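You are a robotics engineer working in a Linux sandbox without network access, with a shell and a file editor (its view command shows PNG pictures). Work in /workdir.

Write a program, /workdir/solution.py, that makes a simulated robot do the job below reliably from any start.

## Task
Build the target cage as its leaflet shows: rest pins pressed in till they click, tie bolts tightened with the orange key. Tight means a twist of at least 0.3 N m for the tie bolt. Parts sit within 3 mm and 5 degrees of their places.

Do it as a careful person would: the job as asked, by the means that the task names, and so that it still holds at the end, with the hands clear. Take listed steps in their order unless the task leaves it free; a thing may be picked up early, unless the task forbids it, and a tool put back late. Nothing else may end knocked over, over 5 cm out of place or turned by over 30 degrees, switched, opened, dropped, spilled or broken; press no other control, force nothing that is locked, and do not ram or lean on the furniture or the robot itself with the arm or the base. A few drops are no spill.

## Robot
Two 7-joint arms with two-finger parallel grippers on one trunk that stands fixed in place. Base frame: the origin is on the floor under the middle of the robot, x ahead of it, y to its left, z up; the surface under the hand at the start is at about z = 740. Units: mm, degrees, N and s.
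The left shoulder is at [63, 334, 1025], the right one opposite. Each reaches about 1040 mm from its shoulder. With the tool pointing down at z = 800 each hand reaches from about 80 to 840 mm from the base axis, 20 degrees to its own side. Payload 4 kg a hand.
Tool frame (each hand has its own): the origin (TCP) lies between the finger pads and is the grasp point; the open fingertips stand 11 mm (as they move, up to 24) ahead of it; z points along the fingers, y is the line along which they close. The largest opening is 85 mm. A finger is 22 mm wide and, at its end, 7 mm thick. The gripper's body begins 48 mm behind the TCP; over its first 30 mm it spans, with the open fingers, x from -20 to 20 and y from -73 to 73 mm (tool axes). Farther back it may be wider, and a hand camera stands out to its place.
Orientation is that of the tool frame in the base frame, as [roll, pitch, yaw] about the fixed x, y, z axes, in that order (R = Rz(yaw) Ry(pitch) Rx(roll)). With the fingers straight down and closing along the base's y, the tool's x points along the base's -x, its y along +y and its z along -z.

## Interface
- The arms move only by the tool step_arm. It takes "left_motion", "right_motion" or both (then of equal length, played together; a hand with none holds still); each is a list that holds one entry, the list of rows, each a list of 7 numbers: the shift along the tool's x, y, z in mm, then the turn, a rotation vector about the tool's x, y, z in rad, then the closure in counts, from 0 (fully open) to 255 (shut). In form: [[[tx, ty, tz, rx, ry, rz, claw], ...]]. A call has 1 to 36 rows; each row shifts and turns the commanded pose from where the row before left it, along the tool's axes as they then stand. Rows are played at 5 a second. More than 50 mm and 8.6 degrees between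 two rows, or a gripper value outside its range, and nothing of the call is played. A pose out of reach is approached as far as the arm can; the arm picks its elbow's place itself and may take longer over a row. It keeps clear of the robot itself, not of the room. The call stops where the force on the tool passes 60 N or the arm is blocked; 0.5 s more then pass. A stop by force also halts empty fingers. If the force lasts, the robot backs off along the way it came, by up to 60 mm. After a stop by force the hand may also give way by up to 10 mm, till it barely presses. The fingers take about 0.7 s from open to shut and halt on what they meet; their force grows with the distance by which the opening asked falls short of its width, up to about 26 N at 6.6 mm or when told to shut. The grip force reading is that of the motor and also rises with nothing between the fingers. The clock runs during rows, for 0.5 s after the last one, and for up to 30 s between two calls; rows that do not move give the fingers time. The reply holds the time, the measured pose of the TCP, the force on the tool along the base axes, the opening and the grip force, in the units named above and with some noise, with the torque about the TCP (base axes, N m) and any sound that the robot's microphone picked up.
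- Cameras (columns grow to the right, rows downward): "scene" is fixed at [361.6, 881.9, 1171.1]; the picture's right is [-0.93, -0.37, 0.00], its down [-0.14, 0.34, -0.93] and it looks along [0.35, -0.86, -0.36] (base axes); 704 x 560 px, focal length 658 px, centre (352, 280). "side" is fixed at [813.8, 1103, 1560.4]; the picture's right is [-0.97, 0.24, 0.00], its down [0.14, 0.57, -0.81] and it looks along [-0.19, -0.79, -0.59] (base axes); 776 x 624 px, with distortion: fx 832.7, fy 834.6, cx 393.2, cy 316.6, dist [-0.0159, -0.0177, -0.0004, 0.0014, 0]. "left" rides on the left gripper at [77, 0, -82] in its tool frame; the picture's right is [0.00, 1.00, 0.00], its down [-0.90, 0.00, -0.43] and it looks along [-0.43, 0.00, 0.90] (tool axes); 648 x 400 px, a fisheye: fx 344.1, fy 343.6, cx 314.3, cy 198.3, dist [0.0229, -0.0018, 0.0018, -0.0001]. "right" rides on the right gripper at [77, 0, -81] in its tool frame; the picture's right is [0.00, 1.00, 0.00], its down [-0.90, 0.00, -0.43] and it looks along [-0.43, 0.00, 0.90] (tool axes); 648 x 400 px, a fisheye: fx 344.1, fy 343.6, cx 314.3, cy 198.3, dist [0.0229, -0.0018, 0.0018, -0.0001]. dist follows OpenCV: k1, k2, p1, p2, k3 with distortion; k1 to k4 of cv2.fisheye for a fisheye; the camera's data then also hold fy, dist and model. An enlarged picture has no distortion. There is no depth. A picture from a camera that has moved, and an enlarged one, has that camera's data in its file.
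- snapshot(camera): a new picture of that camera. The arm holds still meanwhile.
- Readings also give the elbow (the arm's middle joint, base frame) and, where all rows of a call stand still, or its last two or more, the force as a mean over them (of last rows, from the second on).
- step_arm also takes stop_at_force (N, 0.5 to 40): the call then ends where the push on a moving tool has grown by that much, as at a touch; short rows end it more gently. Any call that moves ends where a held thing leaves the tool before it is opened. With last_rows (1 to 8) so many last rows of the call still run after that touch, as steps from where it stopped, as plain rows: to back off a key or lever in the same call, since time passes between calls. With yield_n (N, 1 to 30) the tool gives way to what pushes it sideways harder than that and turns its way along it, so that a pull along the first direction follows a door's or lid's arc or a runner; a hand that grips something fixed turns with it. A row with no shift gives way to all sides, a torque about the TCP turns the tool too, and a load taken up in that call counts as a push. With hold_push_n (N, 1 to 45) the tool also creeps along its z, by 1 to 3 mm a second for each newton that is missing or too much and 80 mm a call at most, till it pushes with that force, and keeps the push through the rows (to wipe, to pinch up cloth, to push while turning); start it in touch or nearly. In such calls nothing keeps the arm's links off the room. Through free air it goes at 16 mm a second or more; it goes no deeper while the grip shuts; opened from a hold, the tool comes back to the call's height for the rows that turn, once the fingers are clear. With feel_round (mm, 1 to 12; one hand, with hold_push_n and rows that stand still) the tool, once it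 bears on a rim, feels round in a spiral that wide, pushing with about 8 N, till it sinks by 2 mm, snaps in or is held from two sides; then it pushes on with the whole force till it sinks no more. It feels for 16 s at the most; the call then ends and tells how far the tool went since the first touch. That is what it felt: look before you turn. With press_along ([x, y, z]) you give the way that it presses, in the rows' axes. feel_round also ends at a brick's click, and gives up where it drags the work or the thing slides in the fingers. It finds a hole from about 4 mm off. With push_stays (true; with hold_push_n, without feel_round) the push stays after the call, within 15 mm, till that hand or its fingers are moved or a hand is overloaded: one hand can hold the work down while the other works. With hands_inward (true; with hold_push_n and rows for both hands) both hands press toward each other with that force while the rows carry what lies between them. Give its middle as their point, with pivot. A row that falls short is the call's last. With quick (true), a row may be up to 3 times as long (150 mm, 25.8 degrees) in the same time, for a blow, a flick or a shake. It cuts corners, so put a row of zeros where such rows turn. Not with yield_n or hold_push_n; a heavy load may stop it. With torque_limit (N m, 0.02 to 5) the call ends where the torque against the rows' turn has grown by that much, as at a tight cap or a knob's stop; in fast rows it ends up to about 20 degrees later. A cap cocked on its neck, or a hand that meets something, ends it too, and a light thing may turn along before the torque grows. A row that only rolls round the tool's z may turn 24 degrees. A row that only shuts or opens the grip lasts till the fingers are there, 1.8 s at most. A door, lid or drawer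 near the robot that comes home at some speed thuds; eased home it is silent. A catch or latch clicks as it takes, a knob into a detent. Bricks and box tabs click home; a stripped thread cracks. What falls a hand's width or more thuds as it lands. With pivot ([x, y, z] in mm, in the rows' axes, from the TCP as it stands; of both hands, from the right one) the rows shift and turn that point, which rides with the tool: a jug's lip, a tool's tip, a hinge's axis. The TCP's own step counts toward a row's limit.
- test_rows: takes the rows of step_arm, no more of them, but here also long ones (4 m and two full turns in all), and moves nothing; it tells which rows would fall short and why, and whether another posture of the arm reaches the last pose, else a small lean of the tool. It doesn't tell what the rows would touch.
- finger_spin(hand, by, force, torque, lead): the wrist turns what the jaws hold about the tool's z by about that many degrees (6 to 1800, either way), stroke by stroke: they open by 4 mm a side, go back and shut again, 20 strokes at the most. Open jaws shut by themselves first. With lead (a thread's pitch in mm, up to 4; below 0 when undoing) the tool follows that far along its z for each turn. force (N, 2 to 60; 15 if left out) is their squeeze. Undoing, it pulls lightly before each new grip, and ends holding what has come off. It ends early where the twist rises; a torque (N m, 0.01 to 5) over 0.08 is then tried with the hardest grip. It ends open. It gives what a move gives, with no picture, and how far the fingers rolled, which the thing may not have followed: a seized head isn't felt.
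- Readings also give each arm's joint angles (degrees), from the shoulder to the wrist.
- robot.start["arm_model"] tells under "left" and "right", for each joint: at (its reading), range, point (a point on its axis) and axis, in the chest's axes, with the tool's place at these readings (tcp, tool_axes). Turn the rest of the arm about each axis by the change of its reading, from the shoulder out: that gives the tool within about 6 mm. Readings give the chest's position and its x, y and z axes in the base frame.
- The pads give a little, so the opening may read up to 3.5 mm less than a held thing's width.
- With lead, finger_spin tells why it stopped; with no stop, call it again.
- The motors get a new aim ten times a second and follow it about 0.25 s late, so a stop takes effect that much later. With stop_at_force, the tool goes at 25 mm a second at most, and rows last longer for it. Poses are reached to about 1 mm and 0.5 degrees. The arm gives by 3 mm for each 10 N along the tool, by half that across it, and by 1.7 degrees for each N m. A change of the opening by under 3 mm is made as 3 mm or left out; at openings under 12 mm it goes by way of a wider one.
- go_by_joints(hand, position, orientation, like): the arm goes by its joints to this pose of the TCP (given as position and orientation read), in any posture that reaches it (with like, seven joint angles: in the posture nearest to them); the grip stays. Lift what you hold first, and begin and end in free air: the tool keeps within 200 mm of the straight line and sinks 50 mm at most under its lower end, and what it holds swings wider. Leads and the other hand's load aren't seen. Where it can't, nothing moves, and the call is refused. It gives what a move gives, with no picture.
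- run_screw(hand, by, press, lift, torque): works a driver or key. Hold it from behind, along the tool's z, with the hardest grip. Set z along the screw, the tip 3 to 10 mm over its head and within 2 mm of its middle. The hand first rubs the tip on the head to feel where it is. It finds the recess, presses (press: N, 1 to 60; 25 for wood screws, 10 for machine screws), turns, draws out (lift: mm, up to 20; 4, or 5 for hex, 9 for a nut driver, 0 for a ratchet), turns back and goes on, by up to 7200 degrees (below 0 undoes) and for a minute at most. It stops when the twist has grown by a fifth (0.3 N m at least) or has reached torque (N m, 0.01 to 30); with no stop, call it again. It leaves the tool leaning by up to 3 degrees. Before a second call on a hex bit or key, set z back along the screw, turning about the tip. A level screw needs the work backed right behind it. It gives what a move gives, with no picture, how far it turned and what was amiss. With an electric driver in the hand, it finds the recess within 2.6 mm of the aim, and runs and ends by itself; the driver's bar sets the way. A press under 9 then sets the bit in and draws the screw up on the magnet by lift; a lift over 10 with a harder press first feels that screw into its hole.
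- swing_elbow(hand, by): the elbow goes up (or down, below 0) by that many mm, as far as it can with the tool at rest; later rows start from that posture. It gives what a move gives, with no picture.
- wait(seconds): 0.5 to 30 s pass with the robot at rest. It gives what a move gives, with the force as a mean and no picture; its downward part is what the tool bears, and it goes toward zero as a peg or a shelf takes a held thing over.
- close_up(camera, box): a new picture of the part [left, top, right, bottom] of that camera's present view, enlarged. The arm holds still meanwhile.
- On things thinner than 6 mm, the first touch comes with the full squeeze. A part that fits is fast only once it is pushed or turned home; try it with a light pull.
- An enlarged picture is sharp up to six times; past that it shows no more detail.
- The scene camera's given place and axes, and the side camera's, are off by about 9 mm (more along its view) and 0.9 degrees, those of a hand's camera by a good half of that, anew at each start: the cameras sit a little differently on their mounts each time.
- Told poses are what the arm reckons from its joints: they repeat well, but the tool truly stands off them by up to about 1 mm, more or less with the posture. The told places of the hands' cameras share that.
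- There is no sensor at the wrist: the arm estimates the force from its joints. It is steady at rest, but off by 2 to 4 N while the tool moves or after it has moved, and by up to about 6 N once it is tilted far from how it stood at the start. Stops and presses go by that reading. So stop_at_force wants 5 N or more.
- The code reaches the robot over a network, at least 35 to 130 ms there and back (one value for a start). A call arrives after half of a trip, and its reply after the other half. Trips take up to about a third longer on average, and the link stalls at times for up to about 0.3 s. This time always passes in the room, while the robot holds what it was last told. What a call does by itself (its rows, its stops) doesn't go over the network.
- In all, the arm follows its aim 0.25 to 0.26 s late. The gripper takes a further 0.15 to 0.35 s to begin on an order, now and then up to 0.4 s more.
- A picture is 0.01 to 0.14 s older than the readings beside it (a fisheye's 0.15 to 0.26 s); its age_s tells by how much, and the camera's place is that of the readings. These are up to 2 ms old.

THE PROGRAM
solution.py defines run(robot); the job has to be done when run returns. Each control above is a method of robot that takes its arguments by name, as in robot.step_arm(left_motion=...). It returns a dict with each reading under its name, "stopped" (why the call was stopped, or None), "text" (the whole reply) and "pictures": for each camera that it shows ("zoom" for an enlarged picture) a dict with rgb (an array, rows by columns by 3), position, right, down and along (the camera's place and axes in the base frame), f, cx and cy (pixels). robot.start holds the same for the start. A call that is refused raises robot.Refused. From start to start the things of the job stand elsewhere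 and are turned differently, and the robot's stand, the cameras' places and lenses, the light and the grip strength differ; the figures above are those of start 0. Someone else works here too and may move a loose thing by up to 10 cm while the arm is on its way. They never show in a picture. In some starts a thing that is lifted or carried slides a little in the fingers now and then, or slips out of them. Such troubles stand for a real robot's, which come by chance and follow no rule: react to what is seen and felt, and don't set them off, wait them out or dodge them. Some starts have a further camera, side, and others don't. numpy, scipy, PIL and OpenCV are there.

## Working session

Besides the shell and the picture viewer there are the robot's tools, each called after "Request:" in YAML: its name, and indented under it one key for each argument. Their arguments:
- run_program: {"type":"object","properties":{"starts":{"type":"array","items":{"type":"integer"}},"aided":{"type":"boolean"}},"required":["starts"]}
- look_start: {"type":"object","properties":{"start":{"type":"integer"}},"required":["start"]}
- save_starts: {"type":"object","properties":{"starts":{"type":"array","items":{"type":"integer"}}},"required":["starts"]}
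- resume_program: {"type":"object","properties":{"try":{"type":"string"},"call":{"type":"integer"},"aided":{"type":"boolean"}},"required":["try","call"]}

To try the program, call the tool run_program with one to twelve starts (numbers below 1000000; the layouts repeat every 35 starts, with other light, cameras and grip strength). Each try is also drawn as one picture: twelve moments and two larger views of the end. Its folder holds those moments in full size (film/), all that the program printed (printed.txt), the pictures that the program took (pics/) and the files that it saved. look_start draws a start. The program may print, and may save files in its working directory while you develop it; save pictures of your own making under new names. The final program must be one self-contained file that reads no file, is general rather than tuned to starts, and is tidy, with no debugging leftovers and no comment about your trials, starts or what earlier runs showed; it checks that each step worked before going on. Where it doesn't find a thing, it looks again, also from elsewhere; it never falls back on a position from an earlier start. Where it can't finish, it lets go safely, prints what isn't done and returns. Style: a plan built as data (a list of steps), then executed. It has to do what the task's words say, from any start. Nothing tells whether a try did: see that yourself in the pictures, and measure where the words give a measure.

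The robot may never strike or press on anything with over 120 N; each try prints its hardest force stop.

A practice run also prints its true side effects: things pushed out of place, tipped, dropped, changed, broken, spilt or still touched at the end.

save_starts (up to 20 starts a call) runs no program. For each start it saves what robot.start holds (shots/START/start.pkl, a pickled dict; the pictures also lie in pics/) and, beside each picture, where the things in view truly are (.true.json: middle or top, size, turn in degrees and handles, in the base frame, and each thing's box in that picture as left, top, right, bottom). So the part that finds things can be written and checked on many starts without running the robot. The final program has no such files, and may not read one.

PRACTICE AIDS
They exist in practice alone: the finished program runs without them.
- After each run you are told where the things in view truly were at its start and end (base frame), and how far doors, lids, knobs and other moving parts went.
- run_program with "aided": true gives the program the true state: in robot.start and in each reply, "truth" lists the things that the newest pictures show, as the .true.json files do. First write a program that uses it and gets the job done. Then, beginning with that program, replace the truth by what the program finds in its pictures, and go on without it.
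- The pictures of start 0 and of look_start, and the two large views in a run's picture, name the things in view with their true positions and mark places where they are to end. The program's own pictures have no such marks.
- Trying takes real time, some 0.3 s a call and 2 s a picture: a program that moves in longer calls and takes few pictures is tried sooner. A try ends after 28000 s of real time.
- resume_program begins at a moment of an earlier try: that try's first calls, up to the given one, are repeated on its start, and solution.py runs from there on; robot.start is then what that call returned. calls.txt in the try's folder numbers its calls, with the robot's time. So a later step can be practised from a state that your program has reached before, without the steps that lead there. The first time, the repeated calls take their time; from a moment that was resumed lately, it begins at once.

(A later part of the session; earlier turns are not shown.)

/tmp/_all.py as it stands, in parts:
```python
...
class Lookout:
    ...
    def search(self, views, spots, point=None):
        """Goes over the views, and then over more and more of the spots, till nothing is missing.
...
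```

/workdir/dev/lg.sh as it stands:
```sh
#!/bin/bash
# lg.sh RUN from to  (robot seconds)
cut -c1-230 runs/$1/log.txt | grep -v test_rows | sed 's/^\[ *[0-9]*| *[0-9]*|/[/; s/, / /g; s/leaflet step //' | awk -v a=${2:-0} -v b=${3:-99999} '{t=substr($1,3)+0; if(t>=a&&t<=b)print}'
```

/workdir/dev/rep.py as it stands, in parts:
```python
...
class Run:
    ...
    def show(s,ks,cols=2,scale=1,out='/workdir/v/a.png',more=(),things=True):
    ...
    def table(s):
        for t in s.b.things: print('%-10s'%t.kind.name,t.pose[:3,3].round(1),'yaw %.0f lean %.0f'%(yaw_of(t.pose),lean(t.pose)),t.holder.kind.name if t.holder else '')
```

```bash
cd /workdir; dev/lg.sh 025_start10 430 520 | cut -c1-170;  dev/lg.sh 025_start10 595 640 | cut -c1-170; cat src/m_rescue.py src/k_choosing.py
```

```text
[t431|c285|v69] grip 22.0 [0.04 -0.31 -0.59]
[t436|c289|v70] load post 0.89 137 [-0.39 0.94 -0.32 0.35 0.14 0.12] | err [-0.2 -1.1 -1.5] -71.0 0
[t436|c290|v71] holder plate 1.0 209 209 [-0.64 -0.47 -0.01] 169.28 0.03 | err [-0.5 -1.6 -1.5] 169.0 0
[t440|c292|v71] lower 7.0 -0.13 -0.13 [0.31 -0.34] [-1.2 1.2 2.2] 
[t443|c297|v73] holder plate 0.99 218 221 [-0.04 0.14 -0.01] 169.18 0.03 | err [-0.5 -1.5 -1.5] 169.0 0
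[t443|c297|v73] inspect post 0.91 98 [0.45 -0.34 -0.01 -0.29 0.14 0.0] | err [-0.2 -1.2 -1.0] -71.0 0
[t443|c297|v73] STEP stand a lower post (3 of 4)
[t447|c301|v74] take post left 10.0 0.95 192 [0.5 -1.84 0.33 0.35 -0.01 -6.13] | err [0.8 -1.5 -1.6] -32.0 0
[t453|c304|v74] grip 22.0 [-0.38 0.18 0.12]
[t457|c308|v75] load post 0.82 130 [-0.22 0.91 -0.24 0.27 0.1 0.04] | err [-0.4 -2.3 -1.5] -71.0 0
[t457|c309|v76] holder plate 0.98 182 184 [0.45 -0.58 0.1] 169.92 0.01 | err [-0.1 -2.1 -1.4] 169.0 0
[t462|c311|v76] lower 7.0 0.2 0.2 [0.02 0.4] [-0.2 1.0 0.4] 
[t466|c316|v78] holder plate 1.0 166 166 [0.62 0.45 0.0] 169.61 0.0 | err [0.6 -1.6 -1.5] 169.0 0
[t466|c316|v78] inspect post 0.96 196 [-0.09 -0.4 0.31 0.22 -0.25 0.69] | err [0.3 -1.2 -0.7] -70.0 0
[t466|c316|v78] STEP stand a lower post (4 of 4)
[t468|c320|v79] take post left 10.0 0.81 162 [-0.44 -1.26 0.06 0.01 -0.0 2.31] | err [0.3 -2.1 -2.0] 173.0 0
[t474|c323|v79] grip 22.0 [-0.69 0.12 0.23]
[t479|c327|v80] load post 0.79 130 [-0.34 0.85 -0.22 0.15 0.1 0.08] | err [-0.8 -1.6 -1.8] 169.0 0
[t479|c328|v81] holder plate 0.88 333 359 [-0.61 0.34 -0.0] 169.94 0.04 | err [-0.0 -1.3 -1.5] 169.0 0
[t483|c330|v81] lower 7.0 0.01 0.01 [-0.21 -0.18] [-2.6 0.5 2.4] 
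[t487|c335|v83] holder plate 0.85 329 357 [0.34 0.06 0.0] 169.9 0.02 | err [0.3 -1.2 -1.5] 169.0 0
[t487|c335|v83] inspect post 0.96 194 [0.08 0.11 0.11 0.19 -0.19 -0.13] | err [0.3 -1.5 -0.9] 170.0 0
[t487|c335|v83] STEP lay a long bar (1 of 2)
[t490|c339|v84] take long bar left 15.0 0.99 306 [0.18 0.32 0.03 0.0 -0.0 0.01] | err [-0.0 -1.3 -1.5] 0.0 0
[t496|c342|v84] grip 23.9 [0.13 0.65 1.03]
[t500|c346|v85] load long bar 0.97 223 [-0.54 0.87 0.08 0.05 -0.07 0.02] | err [-0.0 -1.5 -1.2] -10.0 0
[t500|c347|v86] holder plate 1.0 405 408 [0.08 -0.44 0.02] 169.23 0.04 | err [0.4 -1.7 -1.5] 169.0 0
[t504|c349|v86] lower 7.0 5.86 5.86 [0.44 0.53] [-0.8 -0.5 -0.8] 
[t507|c352|v87] load long bar 0.97 226 [-0.06 0.01 -0.0 0.01 -0.07 -0.03] | err [-0.8 -1.2 -1.1] -11.0 1
[t507|c353|v88] holder plate 0.99 404 408 [0.22 0.34 -0.02] 169.02 0.02 | err [0.6 -1.3 -1.5] 169.0 0
[t510|c355|v88] lower 7.0 6.09 6.09 [0.54 -0.99] [-1.1 0.0 -0.7] 
[t513|c358|v89] load long bar 0.98 229 [-0.01 -0.0 -0.0 0.0 0.01 -0.02] | err [-0.3 -1.3 -1.5] -11.0 1
[t513|c359|v90] holder plate 0.99 404 408 [0.06 0.38 -0.03] 168.78 0.02 | err [0.7 -1.0 -1.6] 169.0 0
[t517|c361|v90] lower 7.0 6.7 6.7 [0.65 -0.41] [-0.6 0.7 -1.4] 
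[t519|c364|v91] load long bar 0.98 227 [0.01 0.04 -0.01 -0.05 -0.03 -0.06] | err [-1.0 -1.7 -1.9] -11.0 1
[t519|c365|v92] holder plate 0.99 401 406 [0.21 0.29 -0.03] 168.63 0.02 | err [0.9 -0.7 -1.5] 169.0 0
[t595|c432|v111] grip 23.9 [-0.06 -0.3 0.04]
[t599|c436|v112] load long bar 0.97 219 [-0.21 0.88 0.34 0.11 -0.01 -0.11] | err [-0.6 -1.7 -1.3] -10.0 0
[t599|c437|v113] holder plate 1.0 403 406 [-0.62 -0.26 -0.02] 168.96 0.05 | err [0.7 -1.0 -1.5] 169.0 0
[t604|c440|v113] push 2.61 [-0.1 -0.1 -0.04 -0.2] [-0.5 -0.9 3.8] 
[t605|c441|v113] push 2.61 [0.5 -0.3 0.05 -0.21] [-1.8 -0.6 9.4] 
[t606|c442|v113] lower 7.0 3.01 2.91 [0.14 0.15] [0.7 -0.7 -1.2] 
[t610|c447|v115] holder plate 0.89 411 440 [-0.03 0.08 -0.02] 168.88 0.04 | err [0.7 -0.9 -1.5] 169.0 0
[t610|c447|v115] inspect long bar 0.98 283 [-0.55 -0.58 -0.17 0.49 -0.01 0.69] | err [0.1 -1.2 -1.7] -11.0 0
[t610|c447|v115] STEP lay a long bar (2 of 2)
[t614|c451|v116] take long bar left 15.0 0.97 255 [-0.78 0.02 -1.04 -0.0 -0.0 0.15] | err [0.5 -0.1 -1.5] -86.0 0
[t620|c454|v116] grip 23.9 [-0.53 -0.12 -0.88]
[t625|c458|v117] load long bar 0.97 190 [-0.24 0.92 0.1 -0.01 -0.01 -0.01] | err [-0.1 -1.4 -2.1] -12.0 0
[t625|c459|v118] holder plate 0.93 479 536 [-0.52 -0.03 -0.08] 169.34 0.02 | err [0.2 -0.9 -1.6] 169.0 0
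[t628|c461|v118] lower 7.0 -0.18 -0.18 [0.16 -0.46] [0.7 0.3 3.2] 
[t632|c466|v120] holder plate 0.96 508 538 [0.06 -0.27 -0.1] 169.42 0.02 | err [0.3 -1.2 -1.6] 169.0 0
[t632|c466|v120] inspect long bar 0.98 258 [-0.68 0.26 -0.18 -0.09 -0.0 0.19] | err [-0.1 -1.3 -1.8] -11.0 0
[t632|c466|v120] STEP stand an upper post (1 of 4)
[t636|c470|v121] take post left 20.0 0.93 103 [0.98 -0.04 -0.01 0.0 -0.0 -6.48] | err [-0.2 -0.4 -2.0] -62.0 0


# ---------------------------------------------------------------- getting at parts in tight spots

GRAZE = 5.0
SHOVE_FORCE = 12.0      # N


def gap_to(thing, points):
    """The least distance, as seen from above."""
    return np.linalg.norm((carry(thing.pose, thing.kind.shape.skin(7.0))[:, None] - points)[..., :2], axis=-1).min()


def free_runs(bench, thing):
    """For one level direction after another, the shifts by which the part can go that way and stay on the table."""
    points = carry(raised(thing.pose, 1.5), thing.kind.shape.skin(7.0))
    others = [other for other in bench.things if other is not thing and distance(other.pose, thing.pose) < 500]
    points = points[~inside(others, points, -1.0)]
    middle = points.mean(0)
    lengthwise = azimuth(np.linalg.svd((points - middle)[:, :2], full_matrices=False)[2][0])
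    for angle in (*range(0, 360, 15), -7, 7, 173, 187):
        shifts = np.arange(6.0, 200, 6)[:, None] * level(lengthwise + angle)
        barred = inside(others, (points + shifts[:, None]).reshape(-1, 3), -1.5).reshape(len(shifts), -1).any(1)
        barred |= bench.overhang(middle + shifts) > max(bench.overhang(middle), -15) + 15
        yield shifts[:np.argmax(np.r_[barred, True])]


def ways_out(bench, arms, thing):
    """Shifts, the shortest first, after which the part lies in the open; they go a little farther than need be."""
    kind, relief, found = thing.kind, bench.relief([thing]), []
    flat = laid_flat(kind, thing.pose)
    flat = raised(flat, bench.table - lowest(kind, flat))
    takes = [(tool, carry(tool, hand_shape(round(hold.grip.width + TAKE_PLAY), round(hold.grip.width)).hull))
             for hold, tool, _ in ways_to_take(kind, flat, (-20.0, 0.0, 25.0, 50.0))]
    tools, hands = (np.array(column) for column in zip(*takes))
    for shifts in filter(len, free_runs(bench, thing)):
        there = np.array([pose(shift) for shift in shifts])[:, None] @ tools
        reached = np.any([np.isfinite(posture_costs(arm, there, 60)) for arm, _ in arms], 0)
        roomy = np.any(reached & (relief.gap(hands + shifts[:, None, None], 1) > 0.8), 1)
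        first = next((k for k in np.flatnonzero(roomy) if not covers(bench, thing, shifts[k])), None)
        if first is not None:
            last = max(k for k in np.flatnonzero(roomy) if k <= first + 4)
            found.append((np.linalg.norm(shifts[first]) + 15 * (first + 4 - last), shifts[last]))
    return [shift for _, shift in sorted(found, key=lambda pair: pair[0])]


def snatches(bench, arms, thing, draws):
    """Moves, the best first, that get hold of a part somehow, askew or off its middle, and draw it by one of the shifts."""
    kind, T = thing.kind, thing.pose
    slopes = {grip: abs(T[2, :3] @ grip.across) for grip in kind.grips if not grip.headroom}
    least = {grip: min(slopes[other] for other in slopes if other.point == grip.point and other.width == grip.width) for grip in slopes}
    grips = [grip for grip in slopes if slopes[grip] <= min(least[grip], 0.72)]
    holds = [Hold(grip, way + skew, tilt, shift) for grip in grips for way in (90, -90) for tilt in TILTS[1::2]
             for skew in ((0, -20, 20, -40, 40) if grip.width < 30 else (0, -12, 12)) for shift in (0, -7, 7)]
    ways = [(hold, tool) for hold in holds if (tool := hold.tool(kind, T)) is not None]
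    if not ways:
        return
    awkward = np.array([hold.grip.cost + abs(abs(hold.way) - 90) / 15 + abs(hold.shift) / 10 + 4 * slopes[hold.grip] for hold, _ in ways])
    costs = np.array([cost + awkward + posture_costs(arm, np.array([tool for _, tool in ways]), 60) for arm, cost in arms])
    whole, relief = bench.relief(), bench.relief([thing])
    for flat in np.argsort(costs, axis=None)[:np.isfinite(costs).sum()]:
        a, w = np.unravel_index(flat, costs.shape)
        (hold, tool), width = ways[w], ways[w][0].grip.width
        if room_cost(relief, tool, width, NARROW_PLAY) == np.inf or not fits_in_hand(kind, inverse(tool) @ T):
            continue
        play = next((play for play in (7, 12, 18, 25, 35, 48) if width + play <= WIDE_OPEN and
                     whole.gap(carry(tool, hand_points(width + play)), 0) > 0), None)
        for draw in draws if play and room_cost(relief, tool, width, play) < np.inf else ():
            if relief.gap(place_points(sweep(tool, shifted(tool, draw)), hand_points(width)), 0).min() > 0.8:
                yield Move(costs[a, w], arms[a][0], thing, hold, tool, None, shifted(tool, draw), width + play)
                break


def shoves(bench, arms, thing):
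    """Moves, the best first, on which the shut fingers push the part out into the open."""
    skin = carry(thing.pose, thing.kind.shape.skin(3.0))
    middle, whole, relief, hand = skin.mean(0), bench.relief(), bench.relief([thing]), hand_points(SHUT)
    for shift in ways_out(bench, arms, thing):
        way, side, found = unit(shift), np.cross(UP, unit(shift)), []
        for off, quarter, tilt in itertools.product((0, -5, 5), range(4), (0, 25, -20, 45)):
            lane = skin[np.abs((skin - middle) @ side - off) < 13]
            tips = middle + off * side + way * (np.min((lane - middle) @ way) - 19)
            first = tool_pose(tips, azimuth(way) + 90 * quarter, tilt) @ pose((0, 0, -finger_tip(SHUT)))
            last = shifted(first, shift + 8 * way)
            sink = relief.gap(place_points(sweep(first, last), hand_shape(SHUT).hull), 0).min() - 2
            first, last = raised(first, -sink), raised(last, -sink)
            bite = np.max(lane[(lane - tips) @ way < 40, 2]) - (tips[2] - sink - 6 * abs(np.sin(np.radians(tilt))))
            if bite > 3 and whole.gap(carry(first, hand), 0) > 0 and relief.gap(place_points(sweep(first, last), hand), 0).min() > 0:
                cost = abs(off) / 5 + 4 / bite + abs(tilt) / 40 + 0.3 * (quarter % 2)
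                found += [Move(cost + more + posture_costs(arm, np.array([first, last]), 60).max(), arm, thing, None, first, None, last, SHUT)
                          for arm, more in arms]
        yield from sorted((move for move in found if np.isfinite(move.cost)), key=lambda move: move.cost)[:4]


class Rescuer(Slider):
    """Gets at parts that lie where the fingers can't take them in the usual way, as after a fall."""

    def can_try(self, move):
        return not self.is_bad(move) and \
            self.can_reach(move.arm, raised(move.take, 45), move.opening, [move.take, move.put, raised(move.put, 60)])

    def go_down_to(self, move):
        self.focus = middle_of(move.thing.kind, move.thing.pose)
        self.go(move.arm, raised(move.take, 45), move.opening)
        self.reach_down(move.arm, move.take)

    def snatch(self, move):
        """Gets hold of the part, draws it out from under what covers it, and lays it down in the open."""
        arm, thing = move.arm, move.thing
        self.go_down_to(move)
        if arm.grip(SHUT) < 4:
            raise Trouble(f"the fingers did not get the {thing.kind.name}")
        arm.load, arm.held = thing, inverse(arm.tool) @ thing.pose
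        drawn = arm.play(between(arm.aim, raised(move.put, 1), 5), stop_at_force=SHOVE_FORCE)
        thing.pose = arm.tool @ arm.held
        if not drawn:
            self.let_go(arm)
            raise Trouble(f"the {thing.kind.name} does not come out")
        self.lift(arm)
        self.set_down(arm)

    def shove(self, move):
        arm = move.arm
        self.go_down_to(move)
        arm.play(between(arm.aim, raised(move.put, arm.aim[2, 3] - move.put[2, 3]), 5), stop_at_force=SHOVE_FORCE)
        arm.play([shifted(arm.aim, 4 * unit((move.take - move.put)[:3, 3]))])
        arm.rise(50)
        self.bench.things.remove(move.thing)
        self.focus, self.is_sure = (self.focus + arm.tool[:3, 3]) / 2, False

    def dislodge(self, thing):
        """Brings a part that lies loose out into the open, somehow; False if it finds no way."""
        bench, arms = self.bench, self.arm_costs()
        if thing.holder:
            return False
        draws = ways_out(bench, arms, thing) if covers(bench, thing) else [np.zeros(3)]
        for act, options in ((self.snatch, snatches(bench, arms, thing, draws)), (self.shove, shoves(bench, arms, thing))):
            if move := next(filter(self.can_try, itertools.islice(options, 25)), None):
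                if DEBUG: DEBUG("dislodge", act.__name__, thing.kind.name, thing.pose[:3, 3], move.cost, tool_angles(move.take), (move.put - move.take)[:3, 3])
                act(move)
                return True
        return False

    def clear_away(self, thing, points):
        """Takes the part to a stop that is well away from the points; False if it finds no way."""
        found = self.stage(thing, lambda there: min(self.last_effort(there), 8) + 4 * (gap_to(there, points) < 90))
        return self.carry_out(found) or self.dislodge(thing)

    def strays(self):
        """The loose parts that lie on or over the plate, or that the cage bars the way to."""
        return [thing for thing in self.bench.loose() if thing.hemmed_in or
                self.over_plate(carry(thing.pose, thing.kind.shape.skin(7.0))).any()]

    def over_plate(self, points):
        return np.all(np.abs(carry(inverse(self.bench.the(PLATE).pose), points)[..., :2]) < (96, 51), -1)

    def slide_away(self, thing):
        """Slides the cage away from a part that lies beside it, if bolts hold it together; False if that gains nothing."""
        plate, middle = self.bench.the(PLATE), middle_of(thing.kind, thing.pose)
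        if self.over_plate(middle) or sum(part.kind is BOLT for part in self.bench.cage()) < 2:
            return False
        outline, outward = carry(plate.pose, PLATE.shape.skin(9.0)[::3]), level(azimuth(plate.pose[:3, 3]))
        shifts = np.array([np.zeros(3), *(length * level(angle) for length in range(40, 200, 20) for angle in np.arange(0.0, 360, 15))])
        gaps = np.array([min(gap_to(thing, outline + shift), 90) for shift in shifts])
        costs = np.linalg.norm(shifts, axis=1) / 6 + np.maximum(shifts @ outward, 0) / 2 - gaps
        goals = [shifted(plate.pose, shifts[k]) for k in np.argsort(costs) if gaps[k] > gaps[0] + 25]
        if not self.slide_cage(goals, [thing] * bool(covers(self.bench, thing))):
            return False
        self.focus, self.is_sure = middle, False
        return True

    def open_cage(self, thing):
        """Takes a part off the cage again, the nearest to the thing that is free on top; False if that can't help."""
        cage, points = self.bench.cage(), carry(thing.pose, thing.kind.shape.hull[::4])
        parts = sorted((part for part in cage if part.kind is not PIN), key=lambda part: gap_to(part, points))
        thing.hemmed_in = thing.kind is not KEY and bool(parts) and gap_to(parts[0], points) < 70
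        return thing.hemmed_in and any(self.clear_away(part, points) for part in parts if not any(rests_on(other, part) for other in cage))

    def graze_leaflet(self, thing, places):
        """For a part that stands beside the leaflet: a move on which the hand may graze its edge."""
        leaflet = self.bench.the(LEAFLET)
        leaflet.pose = leaflet.pose @ pose((-GRAZE * np.sign(carry(inverse(leaflet.pose), thing.pose[:3, 3])[0]), 0, 0))
        return self.move_toward(thing, places)

    def get_at(self, things, places):
        """When none of the things can be brought to the places: the first remedy that there is, from the mildest on."""
        stuck = [thing for thing in things if not self.options(thing, self.spots_for(thing), 1)]
        points = np.vstack([carry(thing.pose, thing.kind.shape.hull[::4]) for thing in things] + [pose_of(places[0])[:3, 3]])
        near = sorted((thing for thing in self.bench.loose() if thing not in things and gap_to(thing, points) < 60),
                      key=lambda thing: (bool(thing.holder), thing.kind is KEY, gap_to(thing, points)))
        remedies = [(self.dislodge, stuck),
                    (self.slide_away, stuck),
                    (lambda thing: self.clear_away(thing, points), near),
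                    (lambda thing: self.carry_out(self.graze_leaflet(thing, places)), things[:1]),
                    (self.dislodge, [thing for thing in things if thing not in stuck]),
                    (self.open_cage, stuck)]
        if not any(remedy(thing) for remedy, subjects in remedies for thing in subjects):
            raise Trouble(f"there is no way to bring a {things[0].kind.name} to its place")


# ---------------------------------------------------------------- choosing the next move

AWKWARD, HOPELESS = 1.8, 20.0       # costs of moves


class Chooser(Handler):
    """Chooses the moves that bring each part to its seat."""

    def __init__(self, robot):
        super().__init__(robot)
        self.efforts = {}

    def seats(self):
        """(kind, seat) in the leaflet's order; within each of its steps, the seats farthest from the robot come first."""
        return [(kind, seat) for kind, seats in CAGE
                for seat in sorted(seats, key=lambda seat: -np.linalg.norm((self.home @ seat)[:2, 3]))]

    def places(self, k):
        return places_at(self.bench.the(PLATE), *self.seats[k])

    def arm_costs(self):
        return [(arm, 0.0 if arm is self.active else 0.5) for arm in self.usable]

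    def options(self, thing, places, count):
        return list(itertools.islice(moves(self.bench, self.arm_costs(), thing, places), count))

    def least_cost(self, bench, thing, places, without=()):
        move = next(moves(bench, [(arm, 0.0) for arm in self.usable], thing, places, without), None)
        return move.cost if move else HOPELESS

    def outlook(self, k):
        """The bench as it will be when seat k is due, but for the parts that lie about."""
        plate, rack = self.bench.the(PLATE), self.bench.the(RACK)
        later = {KEY, *(kind for kind, _ in self.seats[k:])} - {self.seats[k][0]}
        staying = [thing for thing in self.bench.things if not thing.kind.grips or (thing.holder is rack and thing.kind in later)]
        return Bench(staying + [Thing(kind, seat, plate) for kind, seat in self.seats[:k]], self.bench.table)

    def effort(self, thing, k):
        """What it will cost to bring the thing straight to seat k."""
        key = k, thing.kind, (thing.local * (10, 10, 10, 0.3)).astype(int).tobytes()
        if key not in self.efforts:
            self.efforts[key] = self.least_cost(self.outlook(k), thing, self.places(k))
        return self.efforts[key]

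    def allot(self, things, numbers):
        """(effort, thing, seat number) for the best way to share out these seats among the things."""
        efforts = np.array([[self.effort(thing, k) for k in numbers] for thing in things]).reshape(len(things), len(numbers))
        return [(efforts[i, j], things[i], numbers[j]) for i, j in zip(*linear_sum_assignment(efforts))]

    def via(self, thing, stops, onward, limit):
        """(move, the stops) for the best move to one of the stops, if it and the onward cost from there keep the limit."""
        rests, totals = {}, []
        for move in self.options(thing, stops, 600):
            key = move.place[1].round(1).tobytes()
            if move.cost > min([limit] + [total + 0.5 for total, _ in totals]) or (key not in rests and len(rests) > 60):
                break
            if key not in rests:
                rests[key] = onward(Thing(thing.kind, *move.place[::-1]))
            totals.append((move.cost + rests[key], move))
        ranked = [move for total, move in sorted(totals, key=lambda pair: pair[0]) if total < limit]
        move = next(filter(self.can_do, ranked[:30]), None)
        return move and (move, [move.place, *(other.place for other in ranked)])

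    def stage(self, thing, onward, limit=HOPELESS):
        """(move, its places) to a stop from which the onward cost is low, or to one from which the thing can be stood up."""
        if thing.stops > 3:
            return None
        holes = free_holes(self.bench, thing.kind)
        found = self.via(thing, holes, onward, limit) or self.via(thing, self.spots_for(thing), onward, limit)
        if not found and holes and limit > HOPELESS / 2 and off_plumb(thing.pose) > 20:
            found = self.via(thing, self.spots_for(thing),
                             lambda there: self.least_cost(self.bench, there, holes, [thing]), limit)
        return found

    def move_toward(self, thing, places):
        """(move, its places): straight there, else to a stop where the thing can be taken afresh; None if there is none."""
        move = next(filter(self.can_do, self.options(thing, places, 30)), None)
        return (move, places) if move else self.stage(thing, lambda there: self.least_cost(self.bench, there, places, [thing]))

    def last_effort(self, thing):
        """What it will cost to bring the thing to the last seat of its kind."""
        numbers = [k for k, (kind, _) in enumerate(self.seats) if kind is thing.kind]
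        return self.effort(thing, numbers[-1]) if numbers else 0.0

    def next_move(self, k):
        """(move, its places): first for any part that the growing cage would put out of reach, then for seat k; or None."""
        loose, kind = self.bench.loose(), self.seats[k][0]
        due = {other: [j for j in range(k, len(self.seats)) if self.seats[j][0] is other] for other, _ in self.seats[k:]}
        for other, numbers in due.items():
            for effort, thing, j in self.allot([thing for thing in loose if thing.kind is other], numbers):
                if effort > AWKWARD and (found := self.stage(thing, functools.partial(self.effort, k=j), effort - 0.8)):
                    return found
        parts, ranked = [thing for thing in loose if thing.kind is kind], []
        for thing in parts:
            rest = sum(entry[0] for entry in self.allot([other for other in parts if other is not thing], due[kind][1:]))
            ranked += [(move.cost + rest, move) for move in self.options(thing, self.places(k), 20)]
        move = next(filter(self.can_do, [move for _, move in sorted(ranked, key=lambda pair: pair[0])[:50]]), None)
        if move:
            return move, self.places(k)
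        return next(filter(None, (self.move_toward(thing, self.places(k)) for thing in parts)), None)
```

```bash
cd /workdir/dev; cat > t82.py <<'E'
from rep import *
r=Run('025_start10','ck335.pkl'); r.table()
r.show([86,87,114,115],2,1.2,things=False)
E
python t82.py | head -30; sed -n 1,140p ../src/b_shapes.py | grep -n "SPIGOT\|def post_shape\|def bar_shape" ; sed -n '/def post_shape/,/^def shank/p' ../src/b_shapes.py; cat ../src/d_arms.py
```

```text
plate      [660.3 120.8 752.5] yaw 170 lean 0 
rack       [ 616.4 -174.7  768.4] yaw -3 lean 0 
leaflet    [839.3  49.8 738.4] yaw -88 lean 0 
post stand [687.4 274.5 752.4] yaw 0 lean 0 
tray       [641.  505.5 738.4] yaw 0 lean 0 
key        [ 616.4 -175.7  828.1] yaw 88 lean 1 rack
rest pin   [695.9 126.6 785.5] yaw 20 lean 0 plate
rest pin   [658.  104.  785.5] yaw 20 lean 0 plate
rest pin   [628.9 138.6 785.5] yaw -25 lean 0 plate
tie bolt   [ 694.8 -211.3  883.4] yaw 5 lean 0 rack
tie bolt   [ 697.9 -147.   883.4] yaw -5 lean 0 rack
tie bolt   [ 755.1 -214.4  883.4] yaw -2 lean 0 rack
tie bolt   [ 758.2 -150.   883.4] yaw -9 lean 0 rack
long bar   [512.3  68.8 747.5] yaw 95 lean 0 
long bar   [600.8 -58.6 746.4] yaw -180 lean 0 
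short bar  [621.1   0.5 746.2] yaw 180 lean 0 
short bar  [661.4 301.7 760.5] yaw 165 lean 0 
post       [587.9 170.2 775. ] yaw 170 lean 0 plate
post       [575.2  99.4 775. ] yaw 170 lean 0 plate
post       [536.9 341.8 768. ] yaw 132 lean 0 
post       [745.4 142.2 775. ] yaw -70 lean 0 plate
post       [732.7  71.3 775. ] yaw 170 lean 0 plate
post       [581.2 351.5 768. ] yaw 142 lean 0 
post       [689.8 347.7 768. ] yaw 125 lean 0 
post       [837.8 339.5 768. ] yaw -70 lean 0 
112:POST_BODY, SPIGOT, BAR_HEIGHT = 45.0, 7.0, 16.0
def post_shape():
    """Origin in the middle, z along the post, x through a corner of the hexagon."""
    shoulder, end = POST_BODY / 2, POST_BODY / 2 + SPIGOT
    shape = Shape().loft([(0.4 - shoulder, circle(12.69, 6)), (shoulder - 0.4, circle(12.69, 6))], DARK)
    shape.lathe([(shoulder - 0.4, 6.95), (end - 1.2, 6.95), (end, 5.75)], EITHER, rims=(1,), group=10)
    shape.lathe([(-end, 5.75), (1.2 - end, 6.95), (0.4 - shoulder, 6.95)], EITHER, rims=(1,), group=20)
    for k in range(6):
        normal = level(30.0 + 60 * k)
        shape.mark(normal * 11.2 - UP * 10 * (-1) ** k, normal, circle(DOT, 16), LIGHT, group=MARKS)
    for side in (1, -1):
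        shape.mark(UP * side * (end - 1.0), UP * side, circle(4.3), DARK, group=MARKS + 1)
    return shape.done()


def bar_shape(half_span, dots):
    """Origin in the middle, x along the bar, z along its holes."""
    outline, half = rectangle(half_span + 13, 12, 3), BAR_HEIGHT / 2
    shape = Shape(2.0).loft([(-half, outline), (half, outline)], DARK)
    for x in dots:
        for normal, depth in ((UP, half + 0.3), (level(90.0), 12.2), (level(-90.0), 12.2)):
            shape.mark((x, 0, 0) + normal * depth, normal, circle(DOT, 16), LIGHT, group=MARKS)
    for x, side in itertools.product((-half_span, half_span), (1, -1)):
        shape.mark((x, 0, side * half), UP * side, circle(7.75), EITHER, group=30)
    return shape.done()


def pin_shape():
    """Origin on top of the red cap."""
    shape = Shape(0.7, 0.6).lathe([(-PIN_BODY, 6.9), (-11, 6.9)], EITHER)
    shape.lathe([(-11, 7.25), (-3.5, 7.25), (-1, 6.0), (0, 3.5)], LIGHT, WARM, rims=(0,), group=MARKS)
    return shape.lathe([(-PIN_BODY - PIN_STEM, 3.0), (1 - PIN_BODY - PIN_STEM, 4.0), (-PIN_BODY, 4.0)], EITHER, group=10).done()


def bolt_shape(shank=DARK):
    """Origin on top of the head."""
    shape = Shape().lathe(SHANK, shank)
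    shape.lathe([(-BOLT_WASHER, 10.45), (-BOLT_HEAD, 10.45)], DARK, group=MARKS)
    shape.lathe([(-BOLT_HEAD, 6.5), (-0.5, 6.5), (0, 6.0)], EITHER, group=20)
    return shape.mark((0, 0, 0), UP, circle(3.65), DARK, group=30).done()


def shank_shape():

# ---------------------------------------------------------------- arms

UPPER_ARM, FOREARM, HAND_LENGTH = 420.8, 314.4, 309.5
WIDE_OPEN, SHUT = 85, 0
TOUCH, PUSH_LIMIT = 7.0, 30.0       # N


def between(start, goal, step=45.0, swing=8.0, start_heading=None, goal_heading=None):
    """Evenly spaced tool poses that lead from start to goal."""
    a, b = tool_angles(start), tool_angles(goal)
    a[0] = a[0] if start_heading is None else start_heading
    b[0] = a[0] + wrap(b[0] - a[0]) if goal_heading is None else goal_heading
    count = max(1, int(np.ceil(max(distance(start, goal) / step, np.linalg.norm(b - a) / swing))))
    return [tool_pose(start[:3, 3] + s * (goal[:3, 3] - start[:3, 3]), *(a + s * (b - a)))
            for s in np.arange(1, count + 1) / count]


class Arm:
    """One arm with its gripper and camera. It keeps track of the commanded pose, from which the rows count."""

    def __init__(self, robot, name):
        self.robot, self.name, self.reading = robot, name, robot.start
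        self.side = 1 if name == "left" else -1
        chest = pose(robot.start["chest position"], np.array(robot.start["chest axes"]).T)
        self.shoulder = carry(chest, (63, 334 * self.side, 0))
        self.rest = tool_pose(carry(chest, (423, 636 * self.side, 55)), 40 * self.side)
        self.offset = np.zeros(3)
        self.aim, self.doubt, self.asked_opening = self.tool, 0.3, WIDE_OPEN
        self.fisheye = View(robot.start["pictures"][name])
        self.mount = inverse(self.tool) @ self.fisheye.pose     # the camera's pose in the tool frame
        self.mounting = spread(6, 6, 0.7, 0.7)                  # how well that is known
        self.heard = ""
        self.load, self.held = None, None       # the thing in the hand, and its pose in the tool frame

    @property
    def tool(self):
        axes = Rotation.from_euler("xyz", self.reading[self.name + "_orientation"], degrees=True).as_matrix()
        return pose(self.reading[self.name + "_position"] + self.offset, axes)

    @property
    def opening(self):
        return self.reading[self.name + "_grip_width"]

    @property
    def force(self):
        return np.array(self.reading.get(self.name + "_mean force", self.reading[self.name + "_force"]))

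    @property
    def twist(self):
        """The torque on the tool about the plumb line, in N m."""
        return self.reading[self.name + "_torque"][2]

    @property
    def is_resting(self):
        return distance(self.aim, self.rest) < 5

    @property
    def is_wound(self):
        """Whether the upper arm or the forearm is rolled far out of its easy posture."""
        joints = self.reading[self.name + "_joint angles"]
        return abs(joints[2]) > 45 or abs(joints[4]) > 75

    @property
    def is_flipped(self):
        """Whether the wrist is bent the other way than in the easy posture."""
        return self.reading[self.name + "_joint angles"][5] < 0

    @property
    def has_by_head(self):
        """Whether a bolt or the key hangs from the fingers by its head."""
        return self.load.kind in (BOLT, KEY) and np.linalg.norm(self.held[:3, 3]) < 32 and 10 < self.opening < 19

    def holds(self):
        return self.load is not None and self.asked_opening == SHUT and self.opening > 3

    def heading(self, T, present=False):
        """The heading of T, counted so that a turn between two of them stays within the wrist's range."""
        middle = azimuth(T[:3, 3] - self.shoulder) - present * self.side * self.reading[self.name + "_joint angles"][6]
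        return middle + wrap(tool_angles(T)[0] - middle)

    def strain(self, tools):
        """For each tool pose, 0 where the arm is at ease, more near its limits, infinite beyond them."""
        x, z = tools[..., :3, 0], tools[..., :3, 2]
        wrist = tools[..., :3, 3] - HAND_LENGTH * z
        reach, out = np.linalg.norm(wrist - self.shoulder, axis=-1), unit(wrist - self.shoulder)
        left = unit(np.cross(UP, out))
        drop = np.arccos(np.clip((FOREARM ** 2 + reach ** 2 - UPPER_ARM ** 2) / (2 * FOREARM * reach), -1, 1))[..., None]
        forearm = out * np.cos(drop) - np.cross(out, left) * np.sin(drop)
        top, bend = np.cross(forearm, left), angle_between(forearm, z)
        x = x - (forearm + z) * (np.sum(x * forearm, -1) / np.maximum(1 + np.sum(forearm * z, -1), 0.01))[..., None]
        twist = np.degrees(np.arctan2(np.sum(x * left, -1), np.sum(x * top, -1)))
        swivel = wrap(np.degrees(np.arctan2(np.sum(z * left, -1), -np.sum(z * top, -1))), 180) * np.minimum(bend / 30, 1)
        used = np.stack([(reach - 600) / 118, (400 - reach) / 110, (bend - 80) / 33, (np.abs(twist) - 50) / 100,
                         (np.abs(twist + swivel) - 80) / 82, (300 - np.linalg.norm(wrist[..., :2], axis=-1)) / 80])
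        return np.where(used.max(0) > 1, np.inf, np.sum(np.maximum(used, 0) ** 3, 0))

    def rows(self, start, poses):
        claw = 255.0 if self.asked_opening == SHUT else max(0.0, (WIDE_OPEN - self.asked_opening) / 0.334)
        steps = [inverse(a) @ b for a, b in zip([start, *poses], poses)]
        return [[*step[:3, 3], *Rotation.from_matrix(step[:3, :3]).as_rotvec(), claw] for step in steps]

    def can_follow(self, poses):
        keep = np.unique(np.linspace(0, len(poses) - 1, 36).round().astype(int))
        try:
            reply = self.robot.test_rows(**{self.name + "_motion": [self.rows(self.aim, [poses[k] for k in keep])]})
        except self.robot.Refused:
            return False
        return "every row is in reach" in reply["text"]

    def take_reading(self, reply, doubt):
        """After a call that leaves the commanded pose near the measured one."""
        self.reading = reply
        self.aim, self.doubt = self.tool, doubt
        return reply

    def shift_frame(self, by):
        self.offset, self.aim = self.offset + by, shifted(self.aim, by)

    def play(self, poses, opening=None, **options):
        """Moves through the poses; True if nothing stopped it."""
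        self.asked_opening = self.asked_opening if opening is None else opening
        for k in range(0, len(poses), 36):
            start, part = self.aim, poses[k:k + 36]
            self.reading = self.robot.step_arm(**{self.name + "_motion": [self.rows(start, part)]}, **options)
            stop = self.reading["stopped"]
            self.heard += str(self.reading.get("heard") or "")
            if stop and "on the row's line" in stop and "stop_at_force" in options:
                self.aim = min((twisted(a, s * twist_between(a, b)) for a, b in zip([start, *part], part) for s in
                                np.linspace(0, 1, 31)), key=lambda T: distance(T, self.tool))
                self.doubt += 0.1
            elif stop:
                self.take_reading(self.reading, 0.3)
            if stop and self.load and "left the tool" in stop:
                raise Trouble(f"the {self.load.kind.name} has slipped out of the fingers")
            if stop:
                return False
            self.aim = part[-1]
        return True

    def glide(self, poses, opening=None):
        """Moves through free air, stands still and squares the commanded pose with the measured one."""
        if not self.play([*poses, poses[-1], poses[-1]], opening):
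            return False
        error = twist_between(self.aim, self.tool)
        if np.linalg.norm(error[:3]) > 2.5 or np.linalg.norm(error[3:]) > 0.02:
            self.take_reading(self.reading, 1.0)
            return False
        gain = self.doubt / (self.doubt + 1)
        self.aim, self.doubt = twisted(self.aim, gain * error), gain
        return True

    def creep(self, goal, force, step=2.0):
        """Straight down or up to the goal, till the tool meets this force; it allows for how the tool stands off its aim."""
        goal = twisted(goal, twist_between(self.tool, self.aim) * (1, 1, 0, 1, 1, 1))
        top = raised(goal, self.aim[2, 3] - goal[2, 3])
        return self.play([*between(self.aim, top), *between(top, goal, step)], stop_at_force=force)

    def push(self, heights):
        """Aims at one height after the other, till something snaps home, and eases off; it steers against the arm's give."""
        aim, tool = self.aim, self.tool
        for height in heights:
            goal = twisted(self.aim, -1.5 * twist_between(tool, self.tool) * (1, 1, 0, 1, 1, 1))
            goal[2, 3] = min(goal[2, 3], height)
            went_on = self.play(between(self.aim, goal, 2.5), stop_at_force=PUSH_LIMIT)
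            if DEBUG: DEBUG("push", self.tool[2, 3] - heights[0] - 2, twist_between(tool, self.tool)[[0, 1, 3, 4]] * (1, 1, 57.3, 57.3), self.force, self.heard)
            if not went_on or "snap" in self.heard or self.force[2] > PUSH_LIMIT:
                break
        self.play(between(self.aim, raised(aim, self.tool[2, 3] - aim[2, 3]), 8))

    def rise(self, by, step=30.0):
        return self.glide(between(self.aim, raised(self.aim, by), step))

    def grip(self, opening):
        self.play([self.aim], opening)
        return self.opening

    def look(self, points=None):
        """A picture as the hand stands: enlarged to the points, if there are any and they fit into one."""
        box = None
        if points is not None:
            self.fisheye.pose = self.tool @ self.mount
            pixels = np.clip(self.fisheye.project(points), 0, self.fisheye.size)
            half = max(np.ptp(pixels, axis=0).max() / 2 + 10, 70)
            if half < 270:
                halves = np.minimum(half, self.fisheye.size / 2)
                middle = np.clip((pixels.min(0) + pixels.max(0)) / 2, halves, self.fisheye.size - halves)
                box = [int(k) for k in (*(middle - halves), *(middle + halves))]
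        if box is None:
            picture = self.robot.snapshot(camera=self.name)["pictures"][self.name]
        else:
            picture = self.robot.close_up(camera=self.name, box=box)["pictures"]["zoom"]
        return View(picture, self.tool @ self.mount, [(hand_shape(round(self.opening)), self.tool)])

    def swing_to(self, goal):
        """By the joints, into the easy posture: the elbow up and in line with the hand. False if it finds no way."""
        orientation = Rotation.from_matrix(goal[:3, :3]).as_euler("xyz", degrees=True)
        outward = float(azimuth(goal[:3, 3] - self.shoulder))
        easy = [-self.side * outward, 22, 0, 83, 0, 85, -self.side * wrap(tool_angles(goal)[0] - outward)]
        try:
            self.take_reading(self.robot.go_by_joints(hand=self.name, position=list(goal[:3, 3] - self.offset),
                                                      orientation=list(orientation), like=easy), 1.0)
        except self.robot.Refused:
            return False
        return distance(self.tool, goal) < 5
```

View /workdir/v/a.png

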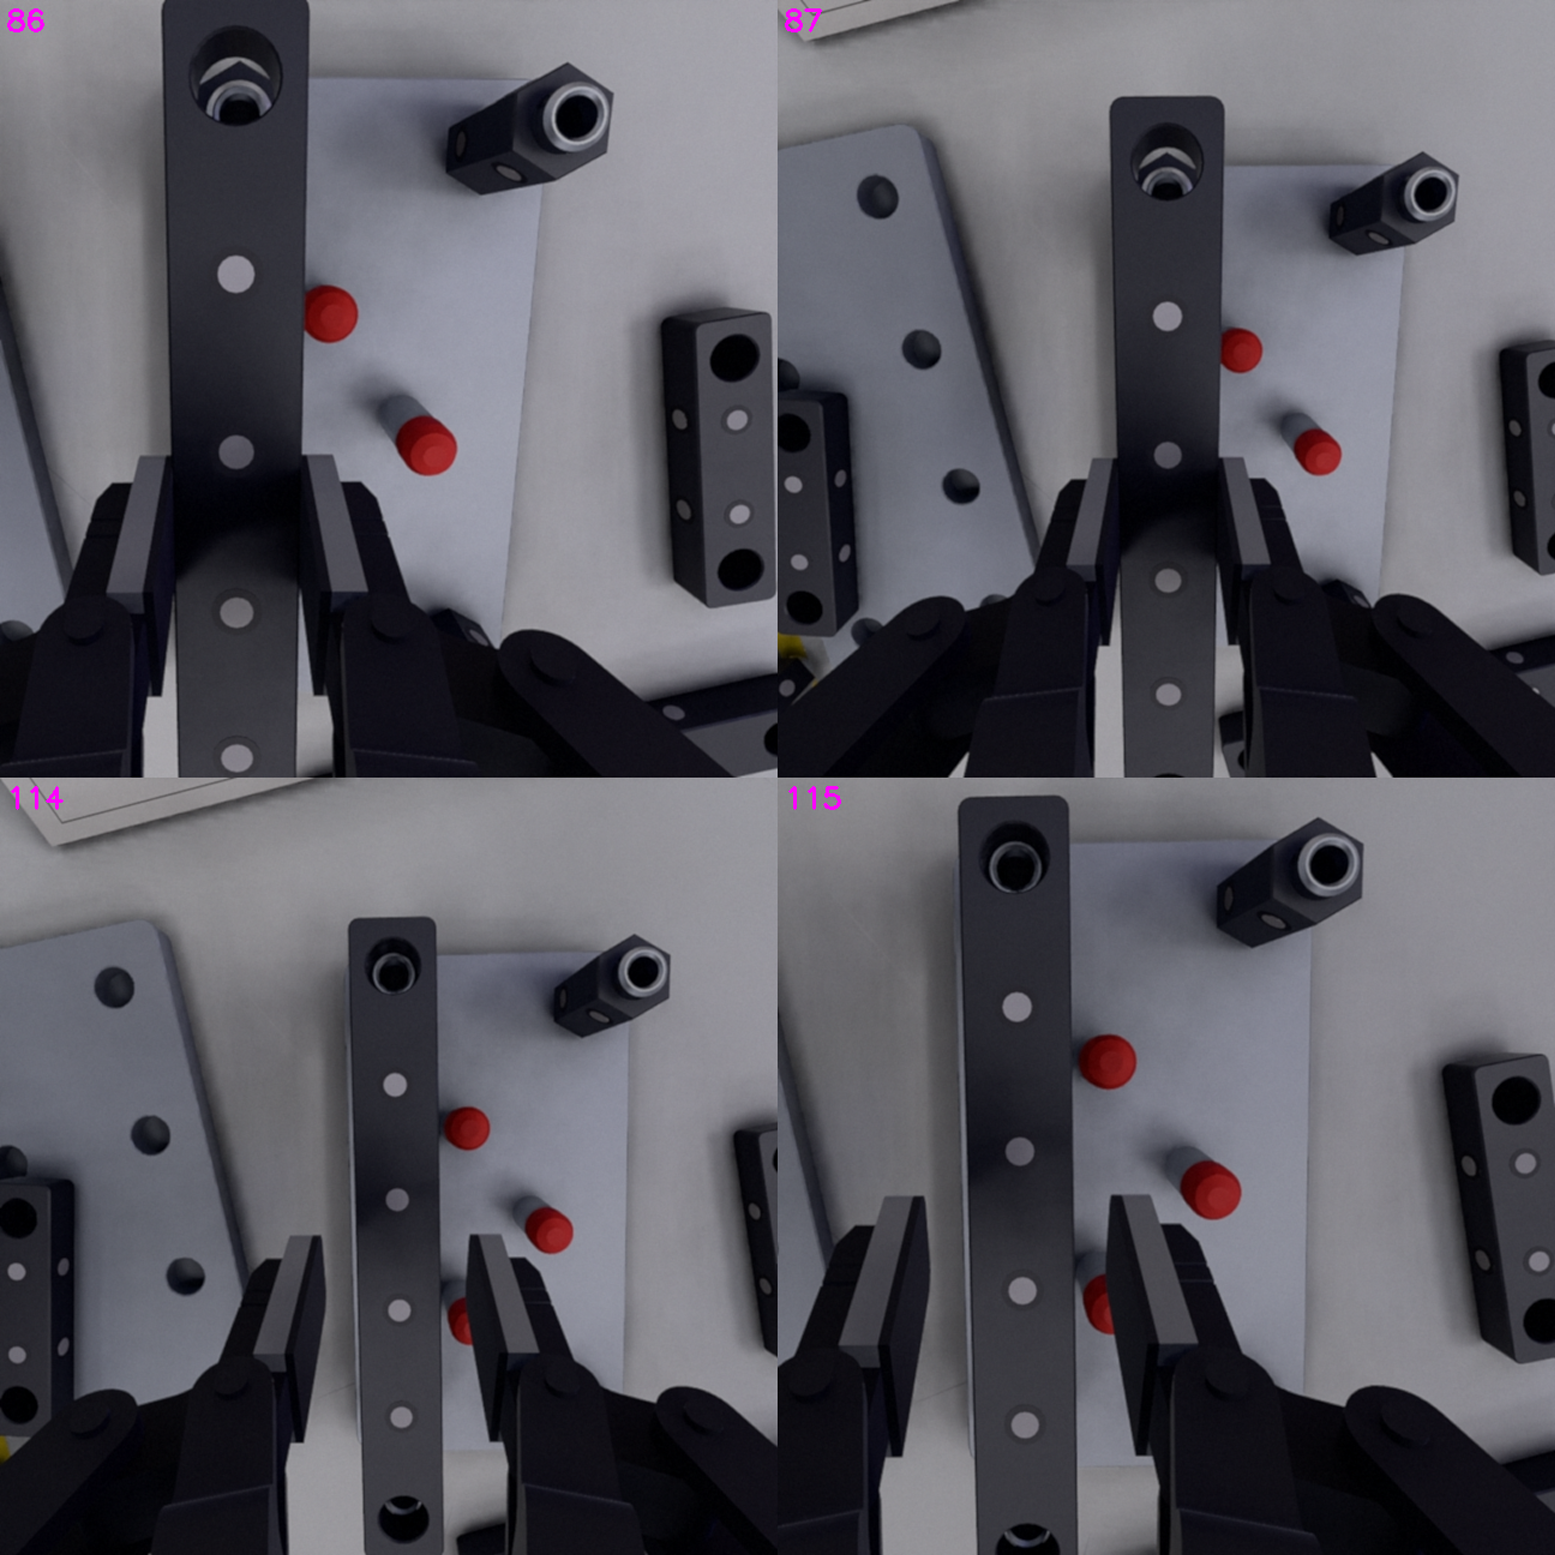

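```bash
cd /workdir; cat > dev/t83.py <<'E'
import glob,re,collections
C=collections.defaultdict(list)
for f in sorted(glob.glob('runs/02[0-5]_start*/log.txt')):
    kind=None; seq=[]
    for l in open(f):
        m=re.search(r'\] load (\D+?) \d',l)
        if m: kind=m.group(1)
        m=re.search(r'\] lower ([\d.]+) (\S+) (\S+)',l)
        if m and float(m.group(1))>3: seq.append(float(m.group(3)))
        if re.search(r'\] (inspect|TROUBLE)',l) and seq:
            C[kind].append((f[5:-8],seq)); seq=[]
for k,v in C.items():
    print(k,len(v),collections.Counter(len(s) for _,s in v))
    for f,s in v:
        if len(s)>(1 if 'bar' in k else 2): print('    ',f,s)
E
python dev/t83.py
```

```text
rest pin 101 Counter({1: 89, 2: 4, 10: 3, 8: 2, 4: 1, 7: 1, 5: 1})
     023_start36 [5.34, 5.09, 4.78, 0.07]
     024_start11 [7.88, 8.31, 8.31, 12.93, 12.73, 7.86, 12.94, 12.77, 12.61, 7.59]
     024_start11 [9.04, 9.04, 8.55, 8.49, 12.7, 13.04, 7.82, 12.94, 12.79, 12.86]
     024_start21 [11.72, 11.52, 11.85, 11.22, 11.5, 11.07, 11.7, 1.34]
     024_start22 [9.36, 9.45, 9.51, 9.37, 9.51, 9.56, -10.33]
     024_start4 [9.4, 9.27, 9.13, 9.38, 9.16, 9.26, 8.94, 9.25, 8.99, 8.37]
     024_start4 [8.11, 7.79, 6.39, 4.91, 2.25]
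     024_start4 [10.13, 10.04, 10.61, 10.44, 10.29, 10.94, 10.59, -0.17]
post 249 Counter({1: 214, 2: 22, 4: 8, 3: 1, 8: 1, 6: 1, 10: 1, 11: 1})
     023_start35 [7.85, 7.79, 7.87, 0.85]
     023_start36 [5.21, 5.96, 6.76, 0.09]
     023_start37 [9.16, 9.39, 2.96]
     023_start38 [9.78, 9.92, 9.9, 9.49, 9.6, 9.53, 9.54, 2.72]
     023_start69 [6.52, 6.52, 6.62, -0.33]
     024_start10 [4.95, 5.18, 6.63, -0.11]
     024_start10 [4.53, 6.39, 6.45, -0.54]
     025_start10 [5.61, 6.35, 7.27, 5.54, 7.32, 0.41]
     025_start29 [6.26, 6.74, 7.24, 0.55]
     025_start30 [5.43, 5.99, 7.63, 0.93]
     025_start31 [9.85, 9.57, 10.07, 8.42, 10.54, 10.01, 10.63, 9.08, 9.81, 10.93]
     025_start31 [4.39, 4.55, 4.7, 4.64, 4.68, 4.63, 4.85, 11.76, 4.67, 11.38, 0.28]
     025_start40 [5.59, 6.31, 6.88, 0.32]
long bar 63 Counter({1: 59, 2: 3, 10: 1})
     024_start10 [4.56, 0.05]
     024_start11 [3.89, 0.46]
     024_start14 [5.71, -0.6]
     025_start10 [5.86, 6.09, 6.7, 5.81, 6.61, 6.8, 6.67, 6.34, 6.44, 6.81]
short bar 56 Counter({1: 54, 4: 1, 2: 1})
     023_start35 [6.3, 6.55, 6.95, -0.03]
     024_start23 [6.57, 0.34]
tie bolt 116 Counter({1: 94, 2: 10, 10: 5, 3: 3, 4: 2, 6: 1, 5: 1})
     023_start35 [116.19, 115.87, -0.69]
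     023_start36 [119.05, 128.13, -7.47, -3.9]
     023_start37 [117.86, 118.0, 127.5, 127.4, 127.33, -1.92]
     023_start37 [117.41, 117.4, 114.22, -2.64]
     023_start59 [116.56, 117.06, 126.97, 126.86, -0.16]
     023_start68 [116.71, 116.95, -0.5]
     023_start68 [117.91, 118.0, 0.23]
     024_start11 [-4.17, -4.37, -4.24, 113.81, -4.85, -6.49, -4.84, 121.22, 122.46, 114.16]
     024_start22 [114.3, -5.41, -4.88, 112.47, 112.94, 113.07, 112.9, 121.94, 119.59, 110.97]
     024_start22 [18.5, 18.51, 15.88, 17.2, 17.92, 17.83, 15.45, 15.97, 16.21, 16.12]
     025_start10 [140.99, 139.5, 140.31, 140.98, 140.4, 141.07, 141.17, 141.33, 140.06, 140.9]
     025_start10 [141.53, 133.74, 127.74, 127.62, 13.53, 13.59, 13.82, 13.68, 14.42, 13.3]
key 27 Counter({1: 14, 10: 12, 2: 1})
     024_start13 [28.27, 28.07, 27.97, 27.71, 27.68, 27.75, 27.55, 27.81, 27.94, 27.65]
     024_start14 [28.84, 29.11, 29.14, 28.61, 28.58, 28.45, 28.41, 28.19, 28.25, 28.16]
     024_start14 [28.39, 28.22, 28.41, 28.3, 28.32, 28.12, 28.61, 28.2, 28.42, 28.09]
     024_start19 [27.4, 27.67, 27.3, 27.75, 27.56, 27.75, 27.61, 27.66, 27.89, 27.69]
     024_start19 [27.72, 27.58, 27.76, 27.86, 27.71, 27.53, 27.55, 27.73, 27.83, 27.51]
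     024_start22 [27.57, 27.86, 27.62, 27.64, 27.66, 27.45, 27.64, 27.54, 27.52, 27.67]
     024_start23 [28.14, 27.86, 27.82, 27.77, 27.75, 27.61, 27.68, 27.73, 27.69, 27.56]
     024_start26 [27.74, 27.72, 27.67, 27.99, 27.76, 27.86, 27.68, 27.78, 27.68, 27.65]
     024_start26 [27.6, 27.63, 27.53, 27.86, 27.72, 27.87, 27.8, 27.86, 27.9, 27.78]
     024_start4 [27.64, 27.56, 27.15, 27.4, 27.65, 27.47, 27.41, 27.35, 27.44, 27.3]
     024_start4 [27.27, 27.58, 27.61, 27.34, 27.54, 27.35, 27.53, 27.28, 27.49, 27.42]
     024_start8 [27.68, 27.68, 27.43, 27.78, 27.76, 27.82, 27.48, 27.9, 27.69, 1.95]
```

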